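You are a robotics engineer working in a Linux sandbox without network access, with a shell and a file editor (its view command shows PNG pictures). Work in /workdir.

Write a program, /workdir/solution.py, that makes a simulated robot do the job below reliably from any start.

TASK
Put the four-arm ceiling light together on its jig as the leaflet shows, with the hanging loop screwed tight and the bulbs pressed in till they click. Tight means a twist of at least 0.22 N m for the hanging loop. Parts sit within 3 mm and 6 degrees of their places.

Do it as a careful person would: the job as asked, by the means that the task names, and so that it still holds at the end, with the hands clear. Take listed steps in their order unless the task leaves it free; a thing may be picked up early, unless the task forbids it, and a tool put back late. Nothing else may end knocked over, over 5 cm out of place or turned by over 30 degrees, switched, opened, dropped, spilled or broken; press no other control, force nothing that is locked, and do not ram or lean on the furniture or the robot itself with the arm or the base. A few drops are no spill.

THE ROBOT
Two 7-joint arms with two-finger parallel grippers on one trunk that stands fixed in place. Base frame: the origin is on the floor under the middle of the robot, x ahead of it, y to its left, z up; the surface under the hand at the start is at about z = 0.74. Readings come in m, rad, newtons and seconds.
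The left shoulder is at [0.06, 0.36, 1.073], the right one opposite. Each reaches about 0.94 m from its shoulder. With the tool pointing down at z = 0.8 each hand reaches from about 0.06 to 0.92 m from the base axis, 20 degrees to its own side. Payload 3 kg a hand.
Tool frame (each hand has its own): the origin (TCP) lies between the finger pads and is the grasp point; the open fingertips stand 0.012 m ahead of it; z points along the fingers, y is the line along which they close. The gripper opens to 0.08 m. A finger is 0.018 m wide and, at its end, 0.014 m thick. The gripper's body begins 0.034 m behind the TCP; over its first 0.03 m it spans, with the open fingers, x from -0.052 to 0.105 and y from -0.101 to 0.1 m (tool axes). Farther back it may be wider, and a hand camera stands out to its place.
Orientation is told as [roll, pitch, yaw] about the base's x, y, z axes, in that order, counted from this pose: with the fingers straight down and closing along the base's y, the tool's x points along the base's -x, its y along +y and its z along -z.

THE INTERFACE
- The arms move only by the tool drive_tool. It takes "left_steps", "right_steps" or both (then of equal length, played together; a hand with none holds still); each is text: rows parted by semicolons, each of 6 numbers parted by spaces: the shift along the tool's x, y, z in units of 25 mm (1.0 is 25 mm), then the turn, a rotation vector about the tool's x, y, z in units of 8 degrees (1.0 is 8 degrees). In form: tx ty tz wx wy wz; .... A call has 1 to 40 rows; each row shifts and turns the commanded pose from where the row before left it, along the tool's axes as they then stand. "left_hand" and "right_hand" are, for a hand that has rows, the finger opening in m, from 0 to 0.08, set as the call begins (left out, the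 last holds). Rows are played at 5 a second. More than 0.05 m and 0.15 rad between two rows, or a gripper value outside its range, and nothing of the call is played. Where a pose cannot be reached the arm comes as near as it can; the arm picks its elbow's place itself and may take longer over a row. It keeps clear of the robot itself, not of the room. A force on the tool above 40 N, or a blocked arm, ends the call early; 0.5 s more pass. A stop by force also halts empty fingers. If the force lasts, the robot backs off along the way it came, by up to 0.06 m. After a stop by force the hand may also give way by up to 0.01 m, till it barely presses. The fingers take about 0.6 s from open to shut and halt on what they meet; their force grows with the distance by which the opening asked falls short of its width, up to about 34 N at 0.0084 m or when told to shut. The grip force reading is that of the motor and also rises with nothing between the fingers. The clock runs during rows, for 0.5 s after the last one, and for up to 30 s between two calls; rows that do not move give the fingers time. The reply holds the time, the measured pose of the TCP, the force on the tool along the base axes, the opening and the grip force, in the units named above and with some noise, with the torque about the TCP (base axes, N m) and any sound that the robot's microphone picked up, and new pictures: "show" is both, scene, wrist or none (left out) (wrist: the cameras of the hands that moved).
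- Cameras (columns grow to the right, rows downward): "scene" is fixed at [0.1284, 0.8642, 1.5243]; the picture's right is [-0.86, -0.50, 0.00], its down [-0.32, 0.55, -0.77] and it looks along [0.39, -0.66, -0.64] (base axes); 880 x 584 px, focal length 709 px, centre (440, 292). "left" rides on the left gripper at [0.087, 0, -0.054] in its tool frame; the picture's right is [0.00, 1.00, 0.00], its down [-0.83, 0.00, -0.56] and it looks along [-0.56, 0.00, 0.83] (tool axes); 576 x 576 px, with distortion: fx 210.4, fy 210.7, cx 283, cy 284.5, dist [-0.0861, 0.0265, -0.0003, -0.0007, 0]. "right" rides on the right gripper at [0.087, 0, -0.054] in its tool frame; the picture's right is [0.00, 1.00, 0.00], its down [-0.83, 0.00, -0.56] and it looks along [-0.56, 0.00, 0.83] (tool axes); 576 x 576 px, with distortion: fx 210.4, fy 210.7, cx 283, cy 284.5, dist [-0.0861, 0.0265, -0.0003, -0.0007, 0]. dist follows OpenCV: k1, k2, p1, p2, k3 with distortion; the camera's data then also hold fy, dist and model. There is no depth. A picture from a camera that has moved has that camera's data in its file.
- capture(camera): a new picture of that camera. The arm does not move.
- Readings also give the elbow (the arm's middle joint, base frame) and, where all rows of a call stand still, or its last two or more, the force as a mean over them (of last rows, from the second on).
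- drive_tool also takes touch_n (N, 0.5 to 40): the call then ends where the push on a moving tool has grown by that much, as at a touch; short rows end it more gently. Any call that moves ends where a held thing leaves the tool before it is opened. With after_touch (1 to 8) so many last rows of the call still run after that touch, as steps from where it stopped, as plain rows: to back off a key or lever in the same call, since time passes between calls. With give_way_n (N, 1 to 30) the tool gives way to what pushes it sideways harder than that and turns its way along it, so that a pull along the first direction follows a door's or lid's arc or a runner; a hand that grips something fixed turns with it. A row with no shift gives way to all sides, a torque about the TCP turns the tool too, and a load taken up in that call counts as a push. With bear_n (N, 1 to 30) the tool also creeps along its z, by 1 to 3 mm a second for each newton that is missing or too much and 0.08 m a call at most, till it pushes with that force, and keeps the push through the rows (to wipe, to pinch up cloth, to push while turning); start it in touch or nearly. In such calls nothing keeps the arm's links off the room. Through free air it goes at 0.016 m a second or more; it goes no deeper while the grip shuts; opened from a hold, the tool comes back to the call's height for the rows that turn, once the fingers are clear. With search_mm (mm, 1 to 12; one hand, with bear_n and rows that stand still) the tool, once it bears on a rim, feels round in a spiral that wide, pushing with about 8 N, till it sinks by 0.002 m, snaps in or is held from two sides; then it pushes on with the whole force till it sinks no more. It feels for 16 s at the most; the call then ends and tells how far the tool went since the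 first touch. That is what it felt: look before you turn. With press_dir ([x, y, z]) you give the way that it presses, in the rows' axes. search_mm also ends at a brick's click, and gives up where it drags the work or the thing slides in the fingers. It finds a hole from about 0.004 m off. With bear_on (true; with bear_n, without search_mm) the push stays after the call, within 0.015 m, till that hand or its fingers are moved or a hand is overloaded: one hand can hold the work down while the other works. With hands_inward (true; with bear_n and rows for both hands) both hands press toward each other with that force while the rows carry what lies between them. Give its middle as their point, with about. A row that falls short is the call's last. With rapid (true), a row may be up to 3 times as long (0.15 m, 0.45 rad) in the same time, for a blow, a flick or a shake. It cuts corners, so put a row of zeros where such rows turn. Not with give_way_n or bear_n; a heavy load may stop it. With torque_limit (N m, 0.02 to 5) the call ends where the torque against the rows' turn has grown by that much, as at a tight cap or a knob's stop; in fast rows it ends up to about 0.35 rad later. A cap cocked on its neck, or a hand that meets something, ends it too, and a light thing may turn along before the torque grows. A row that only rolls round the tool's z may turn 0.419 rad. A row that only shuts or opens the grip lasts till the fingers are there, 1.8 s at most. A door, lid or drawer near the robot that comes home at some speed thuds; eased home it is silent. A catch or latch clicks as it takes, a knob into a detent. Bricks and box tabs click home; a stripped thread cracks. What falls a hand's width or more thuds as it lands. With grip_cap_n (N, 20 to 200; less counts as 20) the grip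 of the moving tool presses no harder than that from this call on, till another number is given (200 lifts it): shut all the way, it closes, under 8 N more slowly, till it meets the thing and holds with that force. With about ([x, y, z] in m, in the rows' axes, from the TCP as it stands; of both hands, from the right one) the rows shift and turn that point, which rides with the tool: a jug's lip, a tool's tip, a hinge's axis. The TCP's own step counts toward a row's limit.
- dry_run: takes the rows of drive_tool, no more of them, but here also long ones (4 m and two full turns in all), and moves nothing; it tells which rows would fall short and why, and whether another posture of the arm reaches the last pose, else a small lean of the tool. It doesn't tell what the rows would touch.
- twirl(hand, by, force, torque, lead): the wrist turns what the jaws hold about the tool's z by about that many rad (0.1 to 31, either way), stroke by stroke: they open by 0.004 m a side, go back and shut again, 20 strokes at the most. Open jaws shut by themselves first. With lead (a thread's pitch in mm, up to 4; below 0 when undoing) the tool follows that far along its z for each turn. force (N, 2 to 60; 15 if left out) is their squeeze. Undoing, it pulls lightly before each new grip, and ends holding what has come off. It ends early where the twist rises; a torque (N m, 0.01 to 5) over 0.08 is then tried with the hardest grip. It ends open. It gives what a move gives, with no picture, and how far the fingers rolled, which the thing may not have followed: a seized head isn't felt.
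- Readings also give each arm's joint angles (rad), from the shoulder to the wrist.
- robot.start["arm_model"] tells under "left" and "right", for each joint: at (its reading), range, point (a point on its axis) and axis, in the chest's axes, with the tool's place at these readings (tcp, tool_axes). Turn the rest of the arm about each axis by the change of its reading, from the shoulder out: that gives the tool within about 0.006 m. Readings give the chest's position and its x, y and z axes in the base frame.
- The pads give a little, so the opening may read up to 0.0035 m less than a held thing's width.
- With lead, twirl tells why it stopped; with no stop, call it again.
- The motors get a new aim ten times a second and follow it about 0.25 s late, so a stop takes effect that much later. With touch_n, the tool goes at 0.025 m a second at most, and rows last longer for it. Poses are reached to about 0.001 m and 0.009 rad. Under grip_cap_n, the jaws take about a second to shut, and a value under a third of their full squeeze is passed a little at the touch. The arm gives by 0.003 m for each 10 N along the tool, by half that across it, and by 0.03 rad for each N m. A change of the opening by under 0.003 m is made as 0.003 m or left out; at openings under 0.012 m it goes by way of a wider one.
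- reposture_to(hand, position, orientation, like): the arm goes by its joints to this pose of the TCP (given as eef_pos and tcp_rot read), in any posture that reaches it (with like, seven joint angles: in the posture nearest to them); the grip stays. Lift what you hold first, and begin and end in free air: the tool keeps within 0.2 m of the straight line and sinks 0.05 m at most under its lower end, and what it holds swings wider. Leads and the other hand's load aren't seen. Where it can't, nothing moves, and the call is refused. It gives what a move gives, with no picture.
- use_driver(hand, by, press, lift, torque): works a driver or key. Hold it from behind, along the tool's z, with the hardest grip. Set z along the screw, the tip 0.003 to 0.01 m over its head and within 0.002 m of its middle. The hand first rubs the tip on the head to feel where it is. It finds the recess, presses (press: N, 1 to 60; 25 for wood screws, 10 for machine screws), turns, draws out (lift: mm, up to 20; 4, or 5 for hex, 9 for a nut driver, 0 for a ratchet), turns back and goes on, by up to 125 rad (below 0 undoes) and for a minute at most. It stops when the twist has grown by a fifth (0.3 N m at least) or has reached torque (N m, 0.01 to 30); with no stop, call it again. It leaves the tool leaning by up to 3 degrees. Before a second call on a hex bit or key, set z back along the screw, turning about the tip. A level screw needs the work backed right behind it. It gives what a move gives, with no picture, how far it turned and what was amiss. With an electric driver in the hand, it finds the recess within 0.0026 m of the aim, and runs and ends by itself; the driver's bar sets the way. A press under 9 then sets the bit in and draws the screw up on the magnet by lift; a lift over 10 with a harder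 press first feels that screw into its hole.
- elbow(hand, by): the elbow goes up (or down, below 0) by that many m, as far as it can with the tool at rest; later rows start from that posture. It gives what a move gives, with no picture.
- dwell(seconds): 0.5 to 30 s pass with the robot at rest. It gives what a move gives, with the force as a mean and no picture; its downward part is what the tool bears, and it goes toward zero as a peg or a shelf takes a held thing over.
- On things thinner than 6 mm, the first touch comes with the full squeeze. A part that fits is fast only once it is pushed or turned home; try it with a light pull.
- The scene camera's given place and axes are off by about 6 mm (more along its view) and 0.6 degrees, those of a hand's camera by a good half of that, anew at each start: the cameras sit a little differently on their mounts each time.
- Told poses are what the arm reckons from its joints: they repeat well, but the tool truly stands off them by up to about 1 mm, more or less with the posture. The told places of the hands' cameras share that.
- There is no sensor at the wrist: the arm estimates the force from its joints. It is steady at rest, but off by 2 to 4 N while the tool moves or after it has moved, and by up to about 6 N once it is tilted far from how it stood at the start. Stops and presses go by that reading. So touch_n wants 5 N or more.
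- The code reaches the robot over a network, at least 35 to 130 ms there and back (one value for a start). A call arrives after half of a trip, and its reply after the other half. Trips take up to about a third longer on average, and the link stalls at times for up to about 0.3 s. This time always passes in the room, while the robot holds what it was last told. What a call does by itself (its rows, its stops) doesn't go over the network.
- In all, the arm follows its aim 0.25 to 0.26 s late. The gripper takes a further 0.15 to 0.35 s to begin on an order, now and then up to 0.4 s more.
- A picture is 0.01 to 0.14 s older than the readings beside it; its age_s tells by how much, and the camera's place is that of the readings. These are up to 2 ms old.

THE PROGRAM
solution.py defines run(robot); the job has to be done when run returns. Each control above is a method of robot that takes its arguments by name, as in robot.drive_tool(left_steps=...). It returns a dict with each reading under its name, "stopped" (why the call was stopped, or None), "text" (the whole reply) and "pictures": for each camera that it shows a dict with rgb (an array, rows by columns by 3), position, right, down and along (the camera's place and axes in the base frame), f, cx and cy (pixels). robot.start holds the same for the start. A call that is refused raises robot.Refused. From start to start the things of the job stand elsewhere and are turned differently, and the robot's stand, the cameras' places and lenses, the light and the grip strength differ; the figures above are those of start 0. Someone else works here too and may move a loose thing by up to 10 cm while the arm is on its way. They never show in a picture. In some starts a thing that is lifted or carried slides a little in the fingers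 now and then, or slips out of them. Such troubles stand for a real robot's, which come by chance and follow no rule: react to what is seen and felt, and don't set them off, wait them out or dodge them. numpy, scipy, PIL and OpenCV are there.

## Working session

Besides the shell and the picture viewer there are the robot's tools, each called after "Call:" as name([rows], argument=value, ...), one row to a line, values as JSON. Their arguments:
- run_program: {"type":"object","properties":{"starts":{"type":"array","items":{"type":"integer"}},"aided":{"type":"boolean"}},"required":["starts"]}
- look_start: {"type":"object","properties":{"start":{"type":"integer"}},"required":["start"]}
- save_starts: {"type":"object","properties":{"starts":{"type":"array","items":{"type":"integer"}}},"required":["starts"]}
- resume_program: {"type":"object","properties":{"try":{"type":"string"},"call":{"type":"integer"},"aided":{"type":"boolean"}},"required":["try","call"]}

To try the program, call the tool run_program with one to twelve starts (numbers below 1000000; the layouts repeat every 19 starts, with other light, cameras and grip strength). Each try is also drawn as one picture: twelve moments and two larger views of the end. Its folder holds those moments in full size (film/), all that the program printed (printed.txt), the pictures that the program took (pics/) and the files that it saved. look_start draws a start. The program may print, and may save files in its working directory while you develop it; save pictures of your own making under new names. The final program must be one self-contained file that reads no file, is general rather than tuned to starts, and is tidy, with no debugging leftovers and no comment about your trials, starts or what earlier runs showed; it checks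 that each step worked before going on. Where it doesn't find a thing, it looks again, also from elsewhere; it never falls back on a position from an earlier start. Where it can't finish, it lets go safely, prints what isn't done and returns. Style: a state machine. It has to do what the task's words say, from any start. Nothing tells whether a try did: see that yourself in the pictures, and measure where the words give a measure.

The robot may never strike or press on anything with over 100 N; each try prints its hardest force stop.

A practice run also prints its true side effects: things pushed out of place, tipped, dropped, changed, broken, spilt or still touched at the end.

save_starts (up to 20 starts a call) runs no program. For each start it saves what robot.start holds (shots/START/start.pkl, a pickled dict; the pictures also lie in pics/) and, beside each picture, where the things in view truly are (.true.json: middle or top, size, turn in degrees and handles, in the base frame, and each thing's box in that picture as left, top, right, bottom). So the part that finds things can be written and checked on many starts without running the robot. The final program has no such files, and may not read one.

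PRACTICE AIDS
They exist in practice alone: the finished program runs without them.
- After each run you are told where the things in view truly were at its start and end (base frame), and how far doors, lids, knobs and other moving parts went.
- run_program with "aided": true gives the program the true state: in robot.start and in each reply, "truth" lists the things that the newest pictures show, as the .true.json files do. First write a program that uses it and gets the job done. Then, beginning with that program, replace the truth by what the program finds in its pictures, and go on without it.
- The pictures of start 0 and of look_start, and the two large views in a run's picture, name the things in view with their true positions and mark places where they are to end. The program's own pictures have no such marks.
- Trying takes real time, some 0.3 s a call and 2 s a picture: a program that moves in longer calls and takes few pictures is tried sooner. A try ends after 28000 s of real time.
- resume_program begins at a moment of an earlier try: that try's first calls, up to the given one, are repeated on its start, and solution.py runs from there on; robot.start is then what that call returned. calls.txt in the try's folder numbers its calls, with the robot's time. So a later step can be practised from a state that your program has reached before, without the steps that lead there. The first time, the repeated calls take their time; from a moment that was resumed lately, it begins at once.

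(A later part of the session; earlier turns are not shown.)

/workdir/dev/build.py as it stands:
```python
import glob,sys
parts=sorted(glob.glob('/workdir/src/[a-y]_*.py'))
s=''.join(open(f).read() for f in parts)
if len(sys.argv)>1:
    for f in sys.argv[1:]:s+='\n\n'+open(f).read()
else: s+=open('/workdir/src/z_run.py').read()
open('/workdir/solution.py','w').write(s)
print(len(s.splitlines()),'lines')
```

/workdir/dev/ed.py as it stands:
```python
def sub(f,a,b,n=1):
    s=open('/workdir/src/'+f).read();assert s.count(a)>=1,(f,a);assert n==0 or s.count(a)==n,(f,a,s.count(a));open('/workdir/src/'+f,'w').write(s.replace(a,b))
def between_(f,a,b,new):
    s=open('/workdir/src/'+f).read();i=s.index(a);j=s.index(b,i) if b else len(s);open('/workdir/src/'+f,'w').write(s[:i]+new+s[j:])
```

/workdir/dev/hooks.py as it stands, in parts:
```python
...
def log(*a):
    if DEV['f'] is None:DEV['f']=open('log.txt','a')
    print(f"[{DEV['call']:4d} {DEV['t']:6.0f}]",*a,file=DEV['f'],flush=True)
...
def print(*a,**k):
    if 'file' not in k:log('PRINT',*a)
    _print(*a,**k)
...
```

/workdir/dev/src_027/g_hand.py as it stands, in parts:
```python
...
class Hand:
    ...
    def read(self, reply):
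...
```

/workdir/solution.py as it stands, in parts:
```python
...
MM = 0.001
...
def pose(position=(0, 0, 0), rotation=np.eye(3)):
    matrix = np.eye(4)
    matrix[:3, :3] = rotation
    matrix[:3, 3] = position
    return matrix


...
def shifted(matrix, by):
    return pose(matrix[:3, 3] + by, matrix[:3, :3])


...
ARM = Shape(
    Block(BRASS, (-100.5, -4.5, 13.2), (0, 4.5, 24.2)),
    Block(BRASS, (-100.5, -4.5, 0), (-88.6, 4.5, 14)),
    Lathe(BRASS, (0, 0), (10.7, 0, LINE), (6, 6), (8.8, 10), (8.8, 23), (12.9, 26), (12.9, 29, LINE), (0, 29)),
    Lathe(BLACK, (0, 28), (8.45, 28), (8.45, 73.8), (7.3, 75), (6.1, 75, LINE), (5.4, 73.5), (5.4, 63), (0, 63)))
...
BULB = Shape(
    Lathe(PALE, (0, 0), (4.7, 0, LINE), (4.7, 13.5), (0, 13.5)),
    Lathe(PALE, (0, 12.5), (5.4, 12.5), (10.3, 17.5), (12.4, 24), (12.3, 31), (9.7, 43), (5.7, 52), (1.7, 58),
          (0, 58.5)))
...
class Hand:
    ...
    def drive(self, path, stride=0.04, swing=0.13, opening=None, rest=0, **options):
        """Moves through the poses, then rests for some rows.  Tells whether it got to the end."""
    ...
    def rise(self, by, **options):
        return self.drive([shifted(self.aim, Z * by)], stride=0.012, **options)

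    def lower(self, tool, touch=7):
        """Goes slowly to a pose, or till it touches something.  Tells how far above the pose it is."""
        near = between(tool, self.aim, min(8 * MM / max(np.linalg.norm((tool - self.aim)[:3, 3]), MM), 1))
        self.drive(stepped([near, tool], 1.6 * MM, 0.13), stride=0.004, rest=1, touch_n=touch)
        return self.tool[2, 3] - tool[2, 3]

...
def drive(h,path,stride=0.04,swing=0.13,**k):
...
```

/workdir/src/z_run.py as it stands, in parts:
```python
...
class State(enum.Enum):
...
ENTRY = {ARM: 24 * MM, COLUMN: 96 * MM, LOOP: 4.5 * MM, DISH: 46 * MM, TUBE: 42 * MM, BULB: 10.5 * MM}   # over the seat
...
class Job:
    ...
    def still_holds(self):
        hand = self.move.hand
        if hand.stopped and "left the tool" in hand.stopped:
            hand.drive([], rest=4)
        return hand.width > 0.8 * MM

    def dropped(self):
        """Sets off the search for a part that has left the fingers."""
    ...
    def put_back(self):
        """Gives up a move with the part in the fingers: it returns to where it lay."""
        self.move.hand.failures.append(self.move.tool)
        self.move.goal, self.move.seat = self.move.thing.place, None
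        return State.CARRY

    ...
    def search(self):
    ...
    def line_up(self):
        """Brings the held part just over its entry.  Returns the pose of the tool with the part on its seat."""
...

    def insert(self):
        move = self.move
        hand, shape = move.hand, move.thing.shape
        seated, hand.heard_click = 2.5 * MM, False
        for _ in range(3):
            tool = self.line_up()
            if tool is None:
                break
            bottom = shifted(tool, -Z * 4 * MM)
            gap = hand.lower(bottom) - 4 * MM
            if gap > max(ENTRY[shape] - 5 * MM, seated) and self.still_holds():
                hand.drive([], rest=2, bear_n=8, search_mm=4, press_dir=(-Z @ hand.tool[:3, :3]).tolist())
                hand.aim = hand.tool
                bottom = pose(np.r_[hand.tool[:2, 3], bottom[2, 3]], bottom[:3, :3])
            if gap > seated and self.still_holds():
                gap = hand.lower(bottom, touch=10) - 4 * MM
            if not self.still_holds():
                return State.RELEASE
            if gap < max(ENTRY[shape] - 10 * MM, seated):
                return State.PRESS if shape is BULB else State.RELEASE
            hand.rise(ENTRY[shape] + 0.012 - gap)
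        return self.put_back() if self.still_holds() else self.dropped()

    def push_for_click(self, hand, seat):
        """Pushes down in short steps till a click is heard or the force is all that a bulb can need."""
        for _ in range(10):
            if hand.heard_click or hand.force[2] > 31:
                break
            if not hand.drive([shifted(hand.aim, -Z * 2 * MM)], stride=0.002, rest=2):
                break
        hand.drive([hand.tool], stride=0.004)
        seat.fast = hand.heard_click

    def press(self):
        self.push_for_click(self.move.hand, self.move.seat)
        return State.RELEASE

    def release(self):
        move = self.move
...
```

```bash
cd /workdir; python - <<'E'
import glob,re
for d in sorted(glob.glob('runs/02[4-8]*')):
    try:M=open(d+'/moves.txt').read().split('\n');L=open(d+'/log.txt').read().split('\n')
    except OSError:continue
    for i,l in enumerate(M):
        if 'search_mm' in l:
            c=int(l[1:5]);mv=[x for x in L if 'MOVE' in x and int(x[1:5])<c][-1].split()
            name=[w for w in mv if w in('ARM','COLUMN','LOOP','DISH','TUBE','BULB')][0]
            P=[[float(x) for x in re.search(r'-> \[([^\]]*)\]',M[j]).group(1).split()] for j in (i-2,i-1,i,i+1)]
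            F=[[float(x) for x in re.search(r' F \[([^\]]*)\]',M[j]).group(1).split()] for j in (i-2,i-1)]
            t=float(l[5:12].strip(' ]'))-float(M[i-1][5:12].strip(' ]'))
            print(d[5:],c,name,'z',[p[2] for p in P],'dxy %.1f %.1f'%(P[2][0]-P[0][0],P[2][1]-P[0][1]),'dF',[round(b-a,1) for a,b in zip(*F)],'t %.0f'%t,re.search(r'touch: (\[.*?\])',l).group(1) if 'touch: ' in l else l[-80:])
E
```

```text
024_start0 536 BULB z [883.1, 877.0, 869.3, 868.9] dxy -1.3 0.5 dF [0.2, 0.9, 0.0] t 9 [-0.0008, 0.0009, 0.0001]
024_start1 198 COLUMN z [977.8, 972.5, 892.5, 878.2] dxy -0.5 0.3 dF [-1.1, 1.0, -0.6] t 13 [0.2, -0.06, 0.02] w 22.1 q [-0.234, 1.016, 0.911, 1.401, -0.44, 1.066, -1.477] 
024_start1 216 LOOP z [907.1, 901.9, 898.2, 898.2] dxy -0.2 1.3 dF [-0.8, 0.8, 0.2] t 5 [-0.0005, 0.0006, 0.0001]
024_start1 407 TUBE z [886.9, 883.7, 841.8, 841.8] dxy -3.0 -0.1 dF [0.6, -0.2, 0.1] t 6 [-0.0033, 0.0002, -0.0418]
024_start1 432 TUBE z [891.9, 884.3, 842.3, 842.2] dxy 2.1 -4.1 dF [-1.4, 0.2, 1.2] t 8 [0.0026, -0.0042, -0.0418]
024_start1 457 TUBE z [879.8, 879.8, 837.6, 837.5] dxy -1.8 -3.3 dF [-0.8, 0.2, -0.7] t 7 [-0.002, -0.0029, -0.0419]
025_start10 482 BULB z [884.6, 881.5, 873.6, 871.8] dxy -1.2 2.4 dF [0.3, 1.0, 1.5] t 5 [-0.0017, 0.0028, -0.0081]
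025_start2 283 DISH z [872.7, 871.0, 824.8, 824.8] dxy 3.5 1.6 dF [0.0, 1.7, -1.8] t 9 [0.0022, 0.0002, 0.0001]
025_start2 427 BULB z [880.8, 875.6, 867.3, 865.6] dxy 0.1 -4.4 dF [0.0, -0.4, -0.2] t 8 [-0.0005, -0.0037, 0.001]
025_start3 208 LOOP z [906.0, 902.2, 897.9, 897.8] dxy 0.1 1.3 dF [1.8, -1.2, -0.5] t 9 [0.0003, 0.0002, 0.0]
025_start5 190 LOOP z [905.5, 901.3, 898.1, 898.1] dxy 0.6 1.4 dF [0.2, 0.2, -0.5] t 6 [-0.0006, 0.0005, 0.0001]
025_start5 423 TUBE z [887.2, 883.5, 842.2, 842.1] dxy -1.4 1.1 dF [0.7, -1.7, 0.9] t 5 [-0.0016, 0.0011, -0.0413]
025_start5 482 BULB z [880.8, 877.7, 869.0, 869.0] dxy -1.2 -0.9 dF [1.0, 0.2, 0.2] t 4 [-0.0016, -0.0021, -0.0088]
025_start6 337 TUBE z [885.9, 881.6, 841.2, 841.1] dxy -0.8 -0.4 dF [3.0, 2.5, -1.7] t 12 [-0.0009, -0.0006, 0.0]
025_start6 393 TUBE z [887.7, 885.2, 842.9, 842.9] dxy 0.3 -2.5 dF [0.8, 0.2, -0.4] t 8 [0.0005, -0.0024, -0.0422]
025_start6 434 BULB z [881.1, 876.6, 867.9, 867.8] dxy 0.6 -2.4 dF [-1.2, 0.4, 0.8] t 4 [0.0002, -0.0028, -0.0089]
025_start8 210 LOOP z [904.5, 899.5, 897.3, 897.2] dxy -1.2 1.1 dF [0.0, -0.2, -0.8] t 6 [-0.0011, 0.0005, 0.0002]
025_start8 395 TUBE z [888.1, 883.8, 842.9, 842.7] dxy -1.4 -2.4 dF [0.3, -0.6, 0.4] t 10 [-0.0008, -0.0014, 0.0]
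025_start9 456 BULB z [877.8, 875.3, 866.5, 865.1] dxy -2.7 4.1 dF [-0.8, 2.3, 1.7] t 8 [-0.003, 0.0044, -0.0091]
026_start12 760 BULB z [880.7, 876.4, 867.9, 866.3] dxy -0.7 -3.5 dF [-1.0, 0.7, 0.2] t 6 [-0.001, -0.0035, -0.0084]
026_start12 798 BULB z [881.6, 877.9, 869.5, 868.4] dxy 0.5 3.3 dF [-0.1, 1.8, -0.5] t 5 [0.0002, 0.0034, -0.0085]
026_start16 293 LOOP z [903.9, 900.1, 897.2, 897.1] dxy -0.1 1.6 dF [-0.6, -0.1, -0.1] t 4 [-0.001, 0.0007, 0.0001]
026_start18 460 BULB z [881.1, 877.0, 868.1, 868.1] dxy -2.1 -1.5 dF [-0.5, 0.7, 1.0] t 5 [-0.0024, -0.0011, -0.0088]
027_start25 409 TUBE z [887.6, 885.3, 842.9, 842.8] dxy 1.3 -1.5 dF [0.7, 0.7, 0.1] t 8 [0.0009, -0.0012, -0.0422]
027_start25 484 BULB z [881.9, 877.6, 869.4, 867.6] dxy -1.6 1.7 dF [1.1, 0.2, 0.5] t 5 [-0.0017, 0.0023, -0.0082]
027_start30 572 BULB z [882.3, 877.7, 868.9, 867.6] dxy -0.6 -1.0 dF [2.7, 2.2, 1.9] t 4 [-0.0008, -0.0007, -0.0088]
027_start30 613 BULB z [881.4, 877.2, 868.7, 867.3] dxy 0.3 -4.4 dF [-2.1, -1.1, 1.1] t 7 [0.0, -0.0046, -0.0083]
027_start33 554 BULB z [882.8, 880.0, 870.8, 870.8] dxy -1.5 -2.5 dF [-0.7, 0.2, -0.9] t 5 [-0.0017, -0.0023, -0.0089]
028_start15 288 ARM z [869.2, 863.1, 840.3, 840.1] dxy 2.1 1.8 dF [-2.6, 0.5, 0.2] t 18 [0.0019, 0.0019, -0.0011]
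```

```bash
cd /workdir; python - <<'E'
exec(open('/workdir/dev/ed.py').read())
between_('z_run.py',"    def insert(self):","    def push_for_click",'''    def insert(self):
        move = self.move
        hand, shape = move.hand, move.thing.shape
        seated, hand.heard_click = 2.5 * MM, False
        on_rim = max(ENTRY[shape] - 5 * MM, seated)
        for _ in range(3):
            tool = self.line_up()
            if tool is None:
                break
            gap = self.sink(tool)
            if gap > on_rim and self.still_holds():
                gap = self.sink(tool)
            if gap > on_rim and self.still_holds():
                tool = self.feel_for_entry(tool)
            if gap > seated and self.still_holds():
                gap = self.sink(tool, touch=10)
            if not self.still_holds():
                return State.RELEASE
            if gap < max(ENTRY[shape] - 10 * MM, seated):
                return State.PRESS if shape is BULB else State.RELEASE
            hand.rise(ENTRY[shape] + 0.012 - gap)
        return self.put_back() if self.still_holds() else self.dropped()

    def sink(self, tool, touch=7):
        """Lowers the held part till it touches.  Tells how far the tool then stands above a pose."""
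        return self.move.hand.lower(shifted(tool, -Z * 4 * MM), touch) - 4 * MM

    def feel_for_entry(self, tool):
        """Feels round for the entry with a part that stands on its rim.  Returns the corrected pose of the tool."""
        hand = self.move.hand
        hand.drive([], rest=2, bear_n=8, search_mm=4, press_dir=(-Z @ hand.tool[:3, :3]).tolist())
        hand.aim = hand.tool
        if self.move.thing.shape is ARM and hand.tool[2, 3] < tool[2, 3] + 0.01:
            hand.drive([shifted(tool, Z * 3 * MM)], stride=0.004)   # its pocket leaves the outer end free to swing
            return tool
        return pose(np.r_[hand.tool[:2, 3], tool[2, 3]], tool[:3, :3])

''')
E
python dev/build.py; python -c "import solution"; python -m pyflakes solution.py 2>&1 | head; grep -n "open(\|pickle\|DEV" solution.py | head; cp -r src dev/src_029
```

```text
2388 lines
python3.13: No module named pyflakes
```

Call:
run_program(starts=[38,39,40,41,42,43,45,46,48,49])

```text
start 38: the program ran to its end; ended at 1438 s after 476 calls; force stops 0; side effects: none; picture: runs/029_start38/film.png
truly, at the start (base frame, m): light arm middle [0.47, 0.331, 0.777], turned -15.0 degrees; glass dish middle [0.458, -0.032, 0.747], turned 61.0 degrees; candle tube middle [0.472, 0.18, 0.76], turned -149.0 degrees; light arm middle [0.613, 0.561, 0.777], turned -141.0 degrees; glass dish middle [0.56, -0.207, 0.747], turned -89.0 degrees; candle tube middle [0.575, -0.275, 0.76], turned -53.0 degrees; light arm middle [0.789, 0.341, 0.777], turned -109.0 degrees; glass dish middle [0.615, -0.041, 0.747], turned 99.0 degrees; candle tube middle [0.565, 0.112, 0.76], turned 23.0 degrees; light arm middle [0.586, 0.22, 0.777], turned 39.0 degrees; glass dish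 middle [0.773, -0.092, 0.747], turned -81.0 degrees; candle tube middle [0.553, -0.374, 0.76], turned 140.0 degrees; brass column middle [0.695, 0.381, 0.783], turned 11.0 degrees; candle bulb middle [0.731, -0.01, 0.752], turned 118.0 degrees; candle bulb middle [0.718, -0.186, 0.752], turned 100.0 degrees; candle bulb middle [0.883, -0.139, 0.752], turned -10.0 degrees
truly, at the end (base frame, m): light arm middle [0.75, 0.08, 0.813], turned -45.0 degrees; glass dish middle [0.617, 0.05, 0.811], turned 31.0 degrees; candle tube middle [0.78, 0.049, 0.829], turned 136.0 degrees; light arm middle [0.651, 0.18, 0.812], turned 134.0 degrees; glass dish middle [0.782, 0.21, 0.811], turned 0.0 degrees; candle tube middle [0.782, 0.21, 0.829], turned 36.0 degrees; light arm middle [0.649, 0.081, 0.812], turned -136.0 degrees; glass dish middle [0.621, 0.212, 0.811], turned -51.0 degrees; candle tube middle [0.62, 0.212, 0.829], turned 8.0 degrees; light arm middle [0.751, 0.18, 0.812], turned 45.0 degrees; glass dish middle [0.78, 0.049, 0.811], turned -50.0 degrees; candle tube middle [0.618, 0.051, 0.829], turned 140.0 degrees; brass column middle [0.7, 0.13, 0.841], turned -7.0 degrees; candle bulb middle [0.62, 0.212, 0.868], turned 45.0 degrees; candle bulb middle [0.781, 0.049, 0.868], turned -77.0 degrees; candle bulb middle [0.883, -0.139, 0.752], turned -10.0 degrees
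Not done: 1 x bulb not fitted.

start 39: the program ran to its end; ended at 1934 s after 631 calls; force stops 0; side effects: none; picture: runs/029_start39/film.png
truly, at the start (base frame, m): light arm middle [0.659, 0.405, 0.777], turned -71.0 degrees; glass dish middle [0.874, -0.301, 0.747], turned 152.0 degrees; candle tube middle [0.525, -0.041, 0.76], turned -148.0 degrees; light arm middle [0.493, 0.126, 0.777], turned 60.0 degrees; glass dish middle [0.61, 0.012, 0.747], turned -150.0 degrees; candle tube middle [0.634, -0.076, 0.76], turned 45.0 degrees; light arm middle [0.808, 0.076, 0.777], turned 87.0 degrees; glass dish middle [0.694, -0.075, 0.747], turned -88.0 degrees; candle tube middle [0.821, -0.461, 0.76], turned 125.0 degrees; light arm middle [0.63, 0.134, 0.777], turned 137.0 degrees; glass dish middle [0.48, -0.314, 0.747], turned -100.0 degrees; candle tube middle [0.525, -0.158, 0.76], turned -66.0 degrees; brass column middle [0.892, 0.287, 0.783], turned 174.0 degrees; candle bulb middle [0.567, -0.421, 0.752], turned -166.0 degrees; candle bulb middle [0.664, -0.179, 0.752], turned 72.0 degrees; candle bulb middle [0.569, -0.233, 0.752], turned -58.0 degrees
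truly, at the end (base frame, m): light arm middle [0.75, -0.02, 0.812], turned -45.0 degrees; glass dish middle [0.781, -0.051, 0.811], turned 122.0 degrees; candle tube middle [0.618, -0.05, 0.829], turned 2.0 degrees; light arm middle [0.65, 0.081, 0.812], turned 134.0 degrees; glass dish middle [0.62, 0.113, 0.811], turned 164.0 degrees; candle tube middle [0.782, 0.111, 0.829], turned -59.0 degrees; light arm middle [0.75, 0.08, 0.812], turned 45.0 degrees; glass dish middle [0.782, 0.111, 0.811], turned -43.0 degrees; candle tube middle [0.781, -0.051, 0.829], turned 3.0 degrees; light arm middle [0.65, -0.02, 0.812], turned -136.0 degrees; glass dish middle [0.619, -0.05, 0.811], turned -176.0 degrees; candle tube middle [0.619, 0.112, 0.829], turned -6.0 degrees; brass column middle [0.7, 0.029, 0.841], turned 82.0 degrees; candle bulb middle [0.618, -0.05, 0.868], turned -75.0 degrees; candle bulb middle [0.62, 0.112, 0.868], turned 45.0 degrees; candle bulb middle [0.781, -0.051, 0.868], turned -120.0 degrees
The light is put together.

start 40: the program ran to its end; ended at 1758 s after 557 calls; force stops 0; side effects: none; picture: runs/029_start40/film.png
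truly, at the start (base frame, m): light arm middle [0.647, 0.257, 0.777], turned -155.0 degrees; glass dish middle [0.797, 0.106, 0.747], turned 92.0 degrees; candle tube middle [0.671, -0.303, 0.76], turned 104.0 degrees; light arm middle [0.452, 0.267, 0.777], turned 32.0 degrees; glass dish middle [0.482, -0.11, 0.747], turned -171.0 degrees; candle tube middle [0.687, 0.024, 0.76], turned -44.0 degrees; light arm middle [0.542, 0.585, 0.777], turned -24.0 degrees; glass dish middle [0.604, -0.316, 0.747], turned 80.0 degrees; candle tube middle [0.755, -0.339, 0.76], turned -112.0 degrees; light arm middle [0.588, 0.348, 0.777], turned 0.0 degrees; glass dish middle [0.848, -0.395, 0.747], turned 48.0 degrees; candle tube middle [0.65, -0.246, 0.76], turned -179.0 degrees; brass column middle [0.747, 0.559, 0.783], turned -154.0 degrees; candle bulb middle [0.563, 0.117, 0.752], turned -134.0 degrees; candle bulb middle [0.913, -0.165, 0.752], turned 177.0 degrees; candle bulb middle [0.762, -0.187, 0.753], turned 60.0 degrees
truly, at the end (base frame, m): light arm middle [0.75, 0.08, 0.812], turned -45.0 degrees; glass dish middle [0.782, 0.211, 0.811], turned 3.0 degrees; candle tube middle [0.781, 0.049, 0.829], turned -31.0 degrees; light arm middle [0.65, 0.18, 0.812], turned 135.0 degrees; glass dish middle [0.619, 0.05, 0.811], turned -156.0 degrees; candle tube middle [0.619, 0.212, 0.829], turned 165.0 degrees; light arm middle [0.65, 0.08, 0.812], turned -135.0 degrees; glass dish middle [0.781, 0.05, 0.811], turned -107.0 degrees; candle tube middle [0.619, 0.05, 0.829], turned 174.0 degrees; light arm middle [0.751, 0.18, 0.812], turned 45.0 degrees; glass dish middle [0.62, 0.211, 0.811], turned -57.0 degrees; candle tube middle [0.782, 0.211, 0.829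], turned -60.0 degrees; brass column middle [0.7, 0.13, 0.841], turned 156.0 degrees; candle bulb middle [0.781, 0.049, 0.868], turned -120.0 degrees; candle bulb middle [0.782, 0.211, 0.868], turned 90.0 degrees; candle bulb middle [0.62, 0.212, 0.868], turned 44.0 degrees
The light is put together.

start 41: the program ran to its end; ended at 1815 s after 576 calls; force stops 1, the hardest at 40 N; side effects: none; picture: runs/029_start41/film.png
truly, at the start (base frame, m): light arm middle [0.499, -0.058, 0.777], turned 139.0 degrees; glass dish middle [0.562, -0.365, 0.747], turned -36.0 degrees; candle tube middle [0.715, -0.133, 0.76], turned -35.0 degrees; light arm middle [0.555, 0.067, 0.777], turned -141.0 degrees; glass dish middle [0.524, -0.477, 0.747], turned 60.0 degrees; candle tube middle [0.693, -0.211, 0.76], turned 98.0 degrees; light arm middle [0.69, 0.037, 0.777], turned 177.0 degrees; glass dish middle [0.895, -0.506, 0.747], turned -167.0 degrees; candle tube middle [0.579, -0.152, 0.76], turned 140.0 degrees; light arm middle [0.589, 0.252, 0.777], turned -56.0 degrees; glass dish middle [0.622, -0.239, 0.747], turned -93.0 degrees; candle tube middle [0.652, -0.594, 0.76], turned 167.0 degrees; brass column middle [0.874, 0.329, 0.783], turned 153.0 degrees; candle bulb middle [0.603, -0.479, 0.752], turned -33.0 degrees; candle bulb middle [0.806, -0.434, 0.752], turned -78.0 degrees; candle bulb middle [0.663, -0.344, 0.752], turned 51.0 degrees
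truly, at the end (base frame, m): light arm middle [0.6, -0.169, 0.812], turned -136.0 degrees; glass dish middle [0.732, -0.201, 0.811], turned -21.0 degrees; candle tube middle [0.732, -0.039, 0.829], turned -80.0 degrees; light arm middle [0.7, -0.07, 0.812], turned 45.0 degrees; glass dish middle [0.569, -0.037, 0.811], turned 167.0 degrees; candle tube middle [0.732, -0.201, 0.829], turned 98.0 degrees; light arm middle [0.7, -0.17, 0.812], turned -45.0 degrees; glass dish middle [0.567, -0.2, 0.811], turned -51.0 degrees; candle tube middle [0.568, -0.2, 0.829], turned 123.0 degrees; light arm middle [0.6, -0.069, 0.812], turned 135.0 degrees; glass dish middle [0.732, -0.039, 0.811], turned 119.0 degrees; candle tube middle [0.569, -0.039, 0.829], turned 168.0 degrees; brass column middle [0.65, -0.12, 0.841], turned 96.0 degrees; candle bulb middle [0.568, -0.2, 0.868], turned -75.0 degrees; candle bulb middle [0.731, -0.201, 0.868], turned -137.0 degrees; candle bulb middle [0.569, -0.038, 0.868], turned 176.0 degrees
The hanging loop slipped out of the fingers.
The light is put together.

start 42: the program ran to its end; ended at 1710 s after 535 calls; force stops 0; side effects: none; picture: runs/029_start42/film.png
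truly, at the start (base frame, m): light arm middle [0.45, 0.267, 0.777], turned 76.0 degrees; glass dish middle [0.65, 0.012, 0.747], turned 80.0 degrees; candle tube middle [0.548, -0.079, 0.76], turned 21.0 degrees; light arm middle [0.828, 0.45, 0.777], turned -157.0 degrees; glass dish middle [0.571, -0.189, 0.747], turned -97.0 degrees; candle tube middle [0.867, -0.208, 0.76], turned -95.0 degrees; light arm middle [0.597, 0.394, 0.777], turned -172.0 degrees; glass dish middle [0.482, 0.086, 0.747], turned 58.0 degrees; candle tube middle [0.718, -0.025, 0.76], turned 168.0 degrees; light arm middle [0.589, 0.514, 0.777], turned 105.0 degrees; glass dish middle [0.675, -0.092, 0.747], turned 74.0 degrees; candle tube middle [0.817, -0.378, 0.76], turned 77.0 degrees; brass column middle [0.402, 0.486, 0.783], turned 96.0 degrees; candle bulb middle [0.485, -0.08, 0.752], turned 158.0 degrees; candle bulb middle [0.478, -0.213, 0.752], turned -81.0 degrees; candle bulb middle [0.427, -0.138, 0.752], turned 67.0 degrees
truly, at the end (base frame, m): light arm middle [0.6, 0.18, 0.812], turned 135.0 degrees; glass dish middle [0.732, 0.21, 0.811], turned 125.0 degrees; candle tube middle [0.568, 0.05, 0.829], turned -9.0 degrees; light arm middle [0.6, 0.08, 0.812], turned -135.0 degrees; glass dish middle [0.731, 0.049, 0.811], turned 98.0 degrees; candle tube middle [0.731, 0.049, 0.829], turned -154.0 degrees; light arm middle [0.7, 0.08, 0.812], turned -45.0 degrees; glass dish middle [0.569, 0.212, 0.811], turned -62.0 degrees; candle tube middle [0.731, 0.21, 0.829], turned 153.0 degrees; light arm middle [0.7, 0.18, 0.812], turned 45.0 degrees; glass dish middle [0.569, 0.05, 0.811], turned 60.0 degrees; candle tube middle [0.569, 0.211, 0.829], turned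 76.0 degrees; brass column middle [0.65, 0.13, 0.841], turned 19.0 degrees; candle bulb middle [0.569, 0.049, 0.868], turned -75.0 degrees; candle bulb middle [0.569, 0.211, 0.868], turned 44.0 degrees; candle bulb middle [0.731, 0.049, 0.868], turned -135.0 degrees
The light is put together.

start 43: the program ran to its end; ended at 1793 s after 572 calls; force stops 0; side effects: none; picture: runs/029_start43/film.png
truly, at the start (base frame, m): light arm middle [0.428, 0.058, 0.777], turned 73.0 degrees; glass dish middle [0.536, -0.15, 0.747], turned -113.0 degrees; candle tube middle [0.474, -0.237, 0.76], turned -47.0 degrees; light arm middle [0.642, 0.022, 0.777], turned -113.0 degrees; glass dish middle [0.591, -0.461, 0.747], turned -49.0 degrees; candle tube middle [0.528, 0.059, 0.76], turned 52.0 degrees; light arm middle [0.693, 0.336, 0.777], turned -95.0 degrees; glass dish middle [0.86, -0.437, 0.747], turned 14.0 degrees; candle tube middle [0.681, -0.24, 0.76], turned -46.0 degrees; light arm middle [0.686, 0.151, 0.777], turned -59.0 degrees; glass dish middle [0.456, -0.431, 0.747], turned -39.0 degrees; candle tube middle [0.585, -0.258, 0.76], turned -116.0 degrees; brass column middle [0.873, 0.252, 0.783], turned 38.0 degrees; candle bulb middle [0.829, -0.525, 0.752], turned -109.0 degrees; candle bulb middle [0.787, -0.425, 0.752], turned 170.0 degrees; candle bulb middle [0.69, -0.349, 0.752], turned -78.0 degrees
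truly, at the end (base frame, m): light arm middle [0.701, -0.07, 0.812], turned 44.0 degrees; glass dish middle [0.568, -0.201, 0.811], turned -38.0 degrees; candle tube middle [0.731, -0.201, 0.829], turned -62.0 degrees; light arm middle [0.7, -0.17, 0.812], turned -45.0 degrees; glass dish middle [0.571, -0.037, 0.811], turned 41.0 degrees; candle tube middle [0.571, -0.038, 0.829], turned 53.0 degrees; light arm middle [0.599, -0.169, 0.812], turned -135.0 degrees; glass dish middle [0.731, -0.202, 0.811], turned 119.0 degrees; candle tube middle [0.733, -0.04, 0.829], turned 149.0 degrees; light arm middle [0.601, -0.069, 0.812], turned 134.0 degrees; glass dish middle [0.733, -0.04, 0.811], turned 96.0 degrees; candle tube middle [0.568, -0.2, 0.829], turned -116.0 degrees; brass column middle [0.65, -0.12, 0.841], turned 36.0 degrees; candle bulb middle [0.57, -0.037, 0.868], turned 45.0 degrees; candle bulb middle [0.731, -0.201, 0.868], turned -137.0 degrees; candle bulb middle [0.568, -0.2, 0.868], turned -76.0 degrees
The light is put together.

start 45: the program ran to its end; ended at 1705 s after 557 calls; force stops 0; side effects: none; picture: runs/029_start45/film.png
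truly, at the start (base frame, m): light arm middle [0.879, 0.335, 0.777], turned -29.0 degrees; glass dish middle [0.601, -0.169, 0.747], turned 112.0 degrees; candle tube middle [0.604, -0.241, 0.76], turned 82.0 degrees; light arm middle [0.664, 0.168, 0.777], turned -30.0 degrees; glass dish middle [0.566, -0.386, 0.747], turned 66.0 degrees; candle tube middle [0.817, -0.349, 0.76], turned 35.0 degrees; light arm middle [0.499, 0.055, 0.777], turned 27.0 degrees; glass dish middle [0.646, 0.057, 0.747], turned 130.0 degrees; candle tube middle [0.726, -0.2, 0.76], turned 8.0 degrees; light arm middle [0.485, 0.242, 0.777], turned 68.0 degrees; glass dish middle [0.4, -0.107, 0.747], turned 125.0 degrees; candle tube middle [0.541, -0.058, 0.76], turned -111.0 degrees; brass column middle [0.701, 0.431, 0.783], turned -99.0 degrees; candle bulb middle [0.38, -0.275, 0.752], turned -62.0 degrees; candle bulb middle [0.901, -0.431, 0.752], turned 13.0 degrees; candle bulb middle [0.641, -0.5, 0.752], turned -2.0 degrees
truly, at the end (base frame, m): light arm middle [0.6, -0.07, 0.812], turned -134.0 degrees; glass dish middle [0.57, -0.102, 0.811], turned 128.0 degrees; candle tube middle [0.732, 0.061, 0.829], turned -7.0 degrees; light arm middle [0.7, 0.03, 0.812], turned 45.0 degrees; glass dish middle [0.732, 0.062, 0.811], turned -114.0 degrees; candle tube middle [0.569, -0.101, 0.829], turned 95.0 degrees; light arm middle [0.601, 0.031, 0.812], turned 134.0 degrees; glass dish middle [0.731, -0.101, 0.811], turned 31.0 degrees; candle tube middle [0.57, 0.063, 0.829], turned 127.0 degrees; light arm middle [0.699, -0.07, 0.812], turned -46.0 degrees; glass dish middle [0.57, 0.063, 0.811], turned -176.0 degrees; candle tube middle [0.73, -0.101, 0.829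], turned -172.0 degrees; brass column middle [0.65, -0.02, 0.841], turned -26.0 degrees; candle bulb middle [0.569, -0.101, 0.868], turned -75.0 degrees; candle bulb middle [0.731, 0.061, 0.868], turned 90.0 degrees; candle bulb middle [0.73, -0.102, 0.868], turned -121.0 degrees
The light is put together.

start 46: the program ran to its end; ended at 1870 s after 596 calls; force stops 0; side effects: none; picture: runs/029_start46/film.png
truly, at the start (base frame, m): light arm middle [0.612, 0.243, 0.777], turned -22.0 degrees; glass dish middle [0.583, -0.095, 0.747], turned -5.0 degrees; candle tube middle [0.645, -0.024, 0.76], turned 150.0 degrees; light arm middle [0.782, 0.29, 0.777], turned -138.0 degrees; glass dish middle [0.665, -0.412, 0.747], turned 91.0 degrees; candle tube middle [0.587, -0.415, 0.76], turned 19.0 degrees; light arm middle [0.617, 0.368, 0.777], turned -119.0 degrees; glass dish middle [0.77, -0.054, 0.747], turned 99.0 degrees; candle tube middle [0.777, 0.114, 0.76], turned -104.0 degrees; light arm middle [0.558, 0.026, 0.777], turned 117.0 degrees; glass dish middle [0.65, -0.187, 0.747], turned -85.0 degrees; candle tube middle [0.747, -0.252, 0.76], turned -82.0 degrees; brass column middle [0.923, 0.41, 0.783], turned -39.0 degrees; candle bulb middle [0.492, -0.233, 0.752], turned -71.0 degrees; candle bulb middle [0.892, -0.385, 0.752], turned 103.0 degrees; candle bulb middle [0.815, -0.267, 0.752], turned 56.0 degrees
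truly, at the end (base frame, m): light arm middle [0.8, -0.02, 0.812], turned -45.0 degrees; glass dish middle [0.67, 0.112, 0.811], turned -176.0 degrees; candle tube middle [0.67, 0.111, 0.829], turned -30.0 degrees; light arm middle [0.801, 0.08, 0.812], turned 44.0 degrees; glass dish middle [0.831, -0.05, 0.811], turned -59.0 degrees; candle tube middle [0.669, -0.05, 0.829], turned -56.0 degrees; light arm middle [0.7, -0.019, 0.812], turned -136.0 degrees; glass dish middle [0.668, -0.051, 0.811], turned 89.0 degrees; candle tube middle [0.833, 0.11, 0.829], turned 121.0 degrees; light arm middle [0.7, 0.081, 0.812], turned 135.0 degrees; glass dish middle [0.833, 0.11, 0.811], turned -87.0 degrees; candle tube middle [0.831, -0.051, 0.829], turned 115.0 degrees; brass column middle [0.75, 0.03, 0.841], turned -26.0 degrees; candle bulb middle [0.67, 0.112, 0.868], turned 57.0 degrees; candle bulb middle [0.833, 0.11, 0.868], turned 90.0 degrees; candle bulb middle [0.831, -0.051, 0.868], turned -135.0 degrees
The light is put together.

start 48: the program ran to its end; ended at 1699 s after 566 calls; force stops 0; side effects: none; picture: runs/029_start48/film.png
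truly, at the start (base frame, m): light arm middle [0.715, 0.354, 0.777], turned -177.0 degrees; glass dish middle [0.599, -0.037, 0.747], turned -167.0 degrees; candle tube middle [0.771, -0.274, 0.76], turned 55.0 degrees; light arm middle [0.6, 0.06, 0.777], turned -12.0 degrees; glass dish middle [0.932, -0.382, 0.747], turned 28.0 degrees; candle tube middle [0.598, -0.337, 0.76], turned 125.0 degrees; light arm middle [0.778, 0.135, 0.777], turned 91.0 degrees; glass dish middle [0.511, -0.521, 0.747], turned -35.0 degrees; candle tube middle [0.662, -0.243, 0.76], turned 55.0 degrees; light arm middle [0.696, 0.206, 0.777], turned 88.0 degrees; glass dish middle [0.518, -0.163, 0.747], turned 73.0 degrees; candle tube middle [0.595, -0.172, 0.76], turned -89.0 degrees; brass column middle [0.575, 0.276, 0.783], turned 6.0 degrees; candle bulb middle [0.494, -0.265, 0.752], turned -54.0 degrees; candle bulb middle [0.535, -0.394, 0.752], turned 161.0 degrees; candle bulb middle [0.585, -0.267, 0.752], turned -136.0 degrees
truly, at the end (base frame, m): light arm middle [0.751, -0.02, 0.812], turned 45.0 degrees; glass dish middle [0.781, -0.151, 0.811], turned 164.0 degrees; candle tube middle [0.782, 0.011, 0.829], turned 70.0 degrees; light arm middle [0.75, -0.12, 0.812], turned -46.0 degrees; glass dish middle [0.783, 0.011, 0.811], turned 103.0 degrees; candle tube middle [0.619, 0.011, 0.829], turned 169.0 degrees; light arm middle [0.65, -0.12, 0.812], turned -135.0 degrees; glass dish middle [0.62, 0.013, 0.811], turned 75.0 degrees; candle tube middle [0.781, -0.151, 0.829], turned 116.0 degrees; light arm middle [0.651, -0.019, 0.812], turned 135.0 degrees; glass dish middle [0.62, -0.151, 0.811], turned -129.0 degrees; candle tube middle [0.62, -0.15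, 0.829], turned -164.0 degrees; brass column middle [0.7, -0.07, 0.841], turned -85.0 degrees; candle bulb middle [0.619, -0.151, 0.868], turned -90.0 degrees; candle bulb middle [0.78, -0.151, 0.868], turned -121.0 degrees; candle bulb middle [0.461, -0.32, 0.752], turned -105.0 degrees
Not done: 1 x bulb not fitted.

start 49: the program ran to its end; ended at 1996 s after 651 calls; force stops 0; side effects: none; picture: runs/029_start49/film.png
truly, at the start (base frame, m): light arm middle [0.738, 0.386, 0.777], turned -128.0 degrees; glass dish middle [0.522, 0.085, 0.747], turned -65.0 degrees; candle tube middle [0.563, -0.34, 0.76], turned -67.0 degrees; light arm middle [0.471, 0.187, 0.777], turned -15.0 degrees; glass dish middle [0.631, -0.202, 0.747], turned 159.0 degrees; candle tube middle [0.734, -0.19, 0.76], turned -66.0 degrees; light arm middle [0.638, 0.41, 0.777], turned -85.0 degrees; glass dish middle [0.538, -0.06, 0.747], turned -12.0 degrees; candle tube middle [0.622, -0.334, 0.76], turned 75.0 degrees; light arm middle [0.946, 0.213, 0.777], turned 178.0 degrees; glass dish middle [0.642, -0.103, 0.747], turned 170.0 degrees; candle tube middle [0.511, -0.364, 0.76], turned -78.0 degrees; brass column middle [0.657, 0.228, 0.783], turned 64.0 degrees; candle bulb middle [0.447, -0.139, 0.752], turned 175.0 degrees; candle bulb middle [0.555, -0.187, 0.752], turned 6.0 degrees; candle bulb middle [0.659, -0.483, 0.752], turned -133.0 degrees
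truly, at the end (base frame, m): light arm middle [0.701, 0.03, 0.812], turned 44.0 degrees; glass dish middle [0.569, -0.1, 0.811], turned 139.0 degrees; candle tube middle [0.567, -0.1, 0.829], turned -36.0 degrees; light arm middle [0.601, 0.031, 0.812], turned 133.0 degrees; glass dish middle [0.571, 0.064, 0.811], turned -105.0 degrees; candle tube middle [0.732, -0.102, 0.829], turned -50.0 degrees; light arm middle [0.599, -0.069, 0.812], turned -136.0 degrees; glass dish middle [0.732, -0.101, 0.811], turned 138.0 degrees; candle tube middle [0.733, 0.061, 0.829], turned -1.0 degrees; light arm middle [0.7, -0.07, 0.812], turned -45.0 degrees; glass dish middle [0.733, 0.059, 0.811], turned -75.0 degrees; candle tube middle [0.571, 0.063, 0.829], turned 12.0 degrees; brass column middle [0.65, -0.02, 0.841], turned 156.0 degrees; candle bulb middle [0.571, 0.063, 0.868], turned 44.0 degrees; candle bulb middle [0.568, -0.1, 0.868], turned -75.0 degrees; candle bulb middle [0.732, 0.06, 0.868], turned -151.0 degrees
The arm slipped out of the fingers.
The hanging loop slipped out of the fingers.
The light is put together.
```

View /workdir/runs/029_start38/film.png

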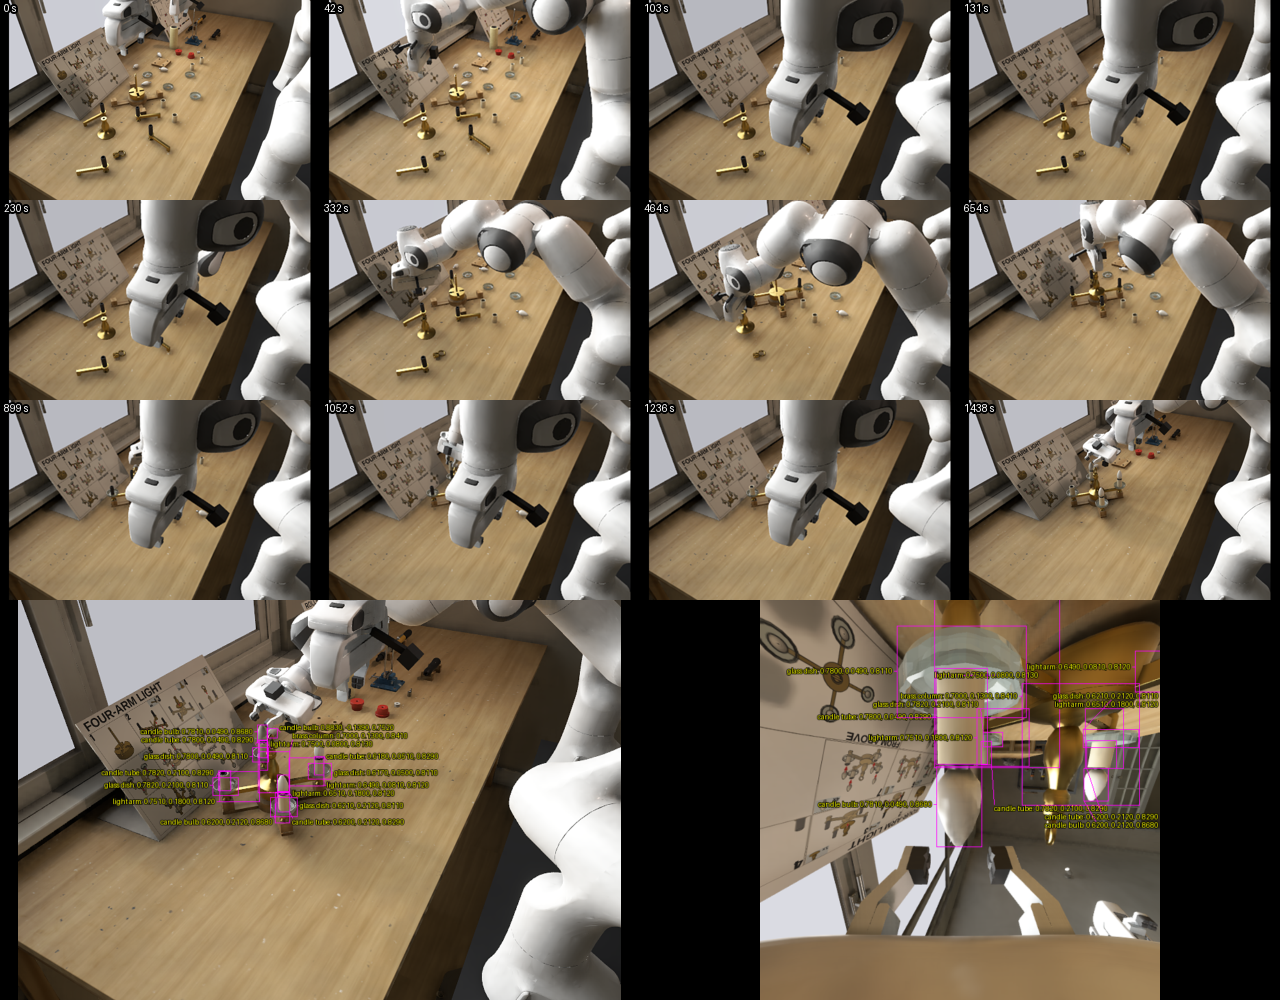

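```bash
cd /workdir; ls runs/029_start38; tail -5 runs/029_start38/calls.txt; ls runs/029_start38/pics | tail -70 | grep png | tr '\n' ' '; echo; ls runs/029_start48/pics | tail -110 | grep png | tr '\n' ' '; cat src/f_find.py | sed -n '/^def best_views/,$p'
```

```text
calls.txt
film
film.png
pics
printed.txt
solution.py
472 1390.7 s drive_tool
473 1391.7 s drive_tool
474 1397.8 s reposture_to
475 1436.4 s drive_tool
476 1437.6 s drive_tool
355_right.png 358_right.png 366_right.png 369_right.png 374_right.png 377_right.png 384_right.png 386_right.png 391_right.png 393_right.png 400_right.png 402_right.png 408_right.png 415_left.png 422_left.png 424_left.png 429_left.png 432_left.png 441_left.png 443_left.png 452_left.png 459_right.png 466_right.png 471_right.png 473_right.png 479_right.png 481_right.png 492_right.png 494_right.png 500_right.png 505_right.png 507_right.png 515_right.png 517_right.png 527_right.png 
355_left.png 357_left.png 362_left.png 369_right.png 376_right.png 378_right.png 383_right.png 388_right.png 396_right.png 401_right.png 403_right.png 411_right.png 413_right.png 418_right.png 421_right.png 428_right.png 430_right.png 435_right.png 437_right.png 443_right.png 446_right.png 451_right.png 455_right.png 461_right.png 463_right.png 468_right.png 470_right.png 476_right.png 478_right.png 483_right.png 488_right.png 495_right.png 498_right.png 500_right.png 510_right.png 514_right.png 521_right.png 523_right.png 533_right.png 536_right.png 545_right.png 547_right.png 558_right.png 561_right.png 567_right.png 572_right.png 578_right.png 584_right.png 589_right.png 591_right.png 597_right.png 602_right.png 604_right.png 610_right.png 615_right.png def best_views(views, point, count=5):
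    """The nearest views that show a point."""
    showing = [view for view in views if view.shows(view.project(point[None]))[0]]
    return sorted(showing, key=lambda view: np.linalg.norm(view.eye - point))[:count]


def around(things, middle, reach=0.2):
    return [(t.shape, t.place) for t in things if np.linalg.norm(t.middle - middle) < reach]


def verify(thing, views, known):
    """Fits a thing to the nearest views, starting from several headings, and scores how well they show it.

    It takes two views.  Of four or more the worst is left out, for something unknown may stand in its way."""
    near, others = best_views(views, thing.middle), around(known, thing.middle)

    def fitted(place, count):
        return measure(thing.shape, place, near[:count], thing.rest.ways(place, 3 * MM), others)

    count = 2 if len(thing.rest.spins) > 2 else 4
    tries = [fitted(turned_about(thing.place, Z * spin * DEG, thing.middle), count) for spin in thing.rest.spins]
    place, support = max(tries, key=lambda fit: fit[1])
    if support > 0.25:
        thing.place, _ = fitted(place, len(near))
        outlines = [Outline(thing.shape, thing.place, [view], others) for view in near]
        shares = sorted((outline.support(), len(outline.levers)) for outline in outlines if len(outline.levers) >= 12)
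        if len(shares) > 1:
            supports, sizes = zip(*shares[len(shares) > 3:])
            thing.score = np.average(supports, weights=sizes)


def find(views, wanted, low, high, known=()):
    """Looks between two corners of the bench for so many things of each shape, beside the known ones.

    Returns the things that it is sure of, and those that the views only hint at."""
    layers, found, hints = None, [], []
    for rest in RESTS:
        missing = wanted.get(rest.shape, 0) - sum(thing.shape is rest.shape for thing in found)
        misses = 0
        if missing > 0 and (layers is None or found and rest.shape is LOOP):
            layers = Layers(views, low, high, [*known, *found])
        for place, _ in sorted(layers.matches(rest) if missing > 0 else [], key=lambda match: -match[1]):
            thing, others = Thing(rest, place), [*known, *found]
            if any(thing.overlaps(other, 0.3) for other in others):
                continue
            verify(thing, views, others)
            if thing.score > HINT and not any(thing.overlaps(other, 0.08) for other in others):
                (found if thing.sure else hints).append(thing)
            missing, misses = missing - (thing in found), misses + (thing not in found)
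            if missing == 0 or misses == 10:
                break
    return found, hints


def tumbled_poses(views, shape, spot, known):
    """Poses in any attitude near a spot that suit the colours of a shape, each with its score."""
    colours, reach = np.unique(shape.colours), 1.5 * shape.radius + 12 * MM
    corner = np.r_[spot[:2] - reach, BENCH + GRID / 2]
    layers = agreement(views, [view.free_depth(known, colours) for view in views], corner[:2], spot[:2] + reach,
                       np.arange(GRID / 2, spot[2] - BENCH + reach, GRID), GRID)
    hull = np.stack([mean + (1.8 / (weights + 0.02))[..., None] for mean, weights in layers], 2) / 255
    hull, probes = np.pad(hull, [(1, 1)] * 3 + [(0, 0)]), volume_probes(shape)
    rim = shape.points[ConvexHull(shape.points).vertices][::4] - shape.middle

    def scores(rotations, middles):
        def mean(colour, points):
            cells = (points @ rotations.transpose(0, 2, 1) + middles[:, None] - corner) / GRID + 1.5
            cells = np.clip(cells.astype(int), 0, np.array(hull.shape[:3]) - 1)
            return hull[cells[..., 0], cells[..., 1], cells[..., 2], colour].mean(1)

        lowest = (rotations[:, 2] @ rim.T).min(1) + middles[:, 2] - BENCH
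        fits = [mean(colour, inside) - 0.7 * mean(colour, outside) for colour, inside, outside in probes]
        return (np.min(fits, 0) + np.mean(fits, 0)) / 2 - 60 * np.maximum(-lowest, 0) - 6 * np.clip(lowest, 0, 0.01)

    chance = np.random.default_rng(0)
    rotations = Rotation.random(5000, random_state=0).as_matrix()
    anchors = chance.choice(probes[0][1], len(rotations))
    middles = spot + 5 * MM * chance.standard_normal((len(rotations), 3)) - np.einsum("nij,nj->ni", rotations, anchors)
    best = np.argsort(-scores(rotations, middles))[:40]
    for scatter in (1, 0.8, 0.6, 0.4, 0.3, 0.2):
        steps = scatter * chance.standard_normal((40, 50, 6)) * (np.arange(50) > 0)[:, None]
        swings = Rotation.from_rotvec(steps[..., :3].reshape(-1, 3) * 15 * DEG).as_matrix()
        rotations = swings @ np.repeat(rotations[best], 50, 0)
        middles = np.repeat(middles[best], 50, 0) + steps[..., 3:].reshape(-1, 3) * 4 * MM
        score = scores(rotations, middles)
        best = score.reshape(40, 50).argmax(1) + 50 * np.arange(40)
    return [(pose(middles[k] - rotations[k] @ shape.middle, rotations[k]), score[k]) for k in best]


@functools.lru_cache
def volume_probes(shape):
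    """For each colour of a shape, points about its middle that should have it and points that should not."""
    points = shape.middle + np.random.default_rng(0).uniform(-1, 1, (200000, 3)) * (shape.radius + 9 * MM)
    away, probes = shape.distance(points), []
    for colour in np.unique(shape.colours):
        near = np.min([solid.distance(points) for solid in shape.solids if solid.colour == colour], 0)
        inside, outside = points[(near < -0.5 * MM) & (near > -4 * MM)], points[(away > 4 * MM) & (near < 9 * MM)]
        probes.append((colour, inside[:90] - shape.middle, outside[:110] - shape.middle))
    return probes


def blotches(views, shape, low, high, known):
    """Points in space that stand out in the main colour of a shape, beside the known things."""
    colours, heights = np.unique(shape.colours), np.arange(5, 165, 10) * MM
    layers = agreement(views, [view.free_depth(known, colours) for view in views], low, high, heights, GRID)
    maps = [mean[..., colours[0]] * weights ** 2 / (weights ** 2 + 1) for mean, weights in layers]
    contrast = np.array([blur(layer, 1.3) - blur(layer, 12) for layer in maps])
    top = contrast.max(0)
    peaks = np.argwhere((top == ndimage.maximum_filter(top, 15)) & (top > 45))
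    return [np.r_[low + cell * GRID, BENCH + heights[contrast[:, cell[0], cell[1]].argmax()]]
            for cell in sorted(peaks, key=lambda cell: -top[tuple(cell)])]


def find_tumbled(views, shape, low, high, known):
    """Looks for a part that has fallen and may lie on or lean against anything.  Returns the best match or None."""
    matches = []
    for spot in blotches(views, shape, low, high, known)[:10]:
        matches += tumbled_poses(best_views(views, spot, 6), shape, spot, known)
    tried, found = [], []
    for place, score in sorted(matches, key=lambda match: -match[1]):
        place = right_way_up(shape, place)
        axes = [1, 2] if shape is ARM else [2]
        if score < 0.2 or len(tried) == 14:
            break
        if all(np.abs(place - other)[:3, axes].max() > 0.3 or apart(place[:3, 3], other[:3, 3]) > 0.012 for other in tried):
            tried.append(place)
            thing = Thing(TUMBLED[shape], place)
            verify(thing, views, known)
            if thing.score > HINT and not thing.floats(known) and not any(thing.overlaps(other, 0.3) for other in known):
                found.append(thing)
    return max(found, key=lambda thing: thing.score, default=None)


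def right_way_up(shape, place):
    """The same solid in the same place: a round one with its x level, a tube with its higher end as its top."""
    if shape not in ROUND:
        return place
    axis = place[:3, 2] * (-1 if shape is TUBE and place[2, 2] < 0 else 1)
    rotation = turn(Z * (heading(axis) + math.pi / 2)) @ turn(X * angle_between(Z, axis))
    return pose(apply(place, shape.middle) - rotation @ shape.middle, rotation)


ROUND = (COLUMN, DISH, TUBE, BULB)
RESTS = [Rest(JIG, period=0.1, spins=range(0, 90, 9), lowest=45 * MM, sure=0.36), Rest(RACK, period=90, sure=0.48),
         Rest(SLEEVE, period=0, lowest=0.1, sure=0.36),
         Rest(ARM), Rest(COLUMN, period=0), Rest(LOOP, 103, spins=range(0, 360, 30)), Rest(DISH, period=0, sure=0.42),
         Rest(BULB, 93, spins=(0, 180), sure=0.47), Rest(TUBE, period=0, lowest=35 * MM),
         Rest(LOOP, 87, spins=range(0, 360, 30), slack=2), Rest(BULB, 90, spins=(0, 180), slack=3, sure=0.47),
         Rest(ARM, 90, 4.8), Rest(ARM, -90, -4.8), Rest(COLUMN, 107.5), Rest(TUBE, 90, period=180),
         Rest(DISH, 180, period=0)]
UPRIGHT = {shape: Rest(shape, period=360 * (shape not in ROUND)) for shape in (ARM, LOOP, *ROUND)}
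TUMBLED = {shape: Rest(shape, 90, slack=2) for shape in UPRIGHT}


def resting(shape, place):
    """The rest and pose into which a shape settles when it is let go on the bench at about this pose."""
    rest = max((rest for rest in RESTS if rest.shape is shape and rest.slack <= 1),
               key=lambda rest: 2 * rest.place[2, 2] * place[2, 2] + (shape is ARM) * rest.place[2, 1] * place[2, 1]
               - rest.place[2, 2] ** 2)
    axis = 0 if abs(rest.place[2, 2]) > 0.7 else 2
    return rest, rest.at(apply(place, shape.middle), heading(place[:3, axis]) - heading(rest.place[:3, axis]))
```

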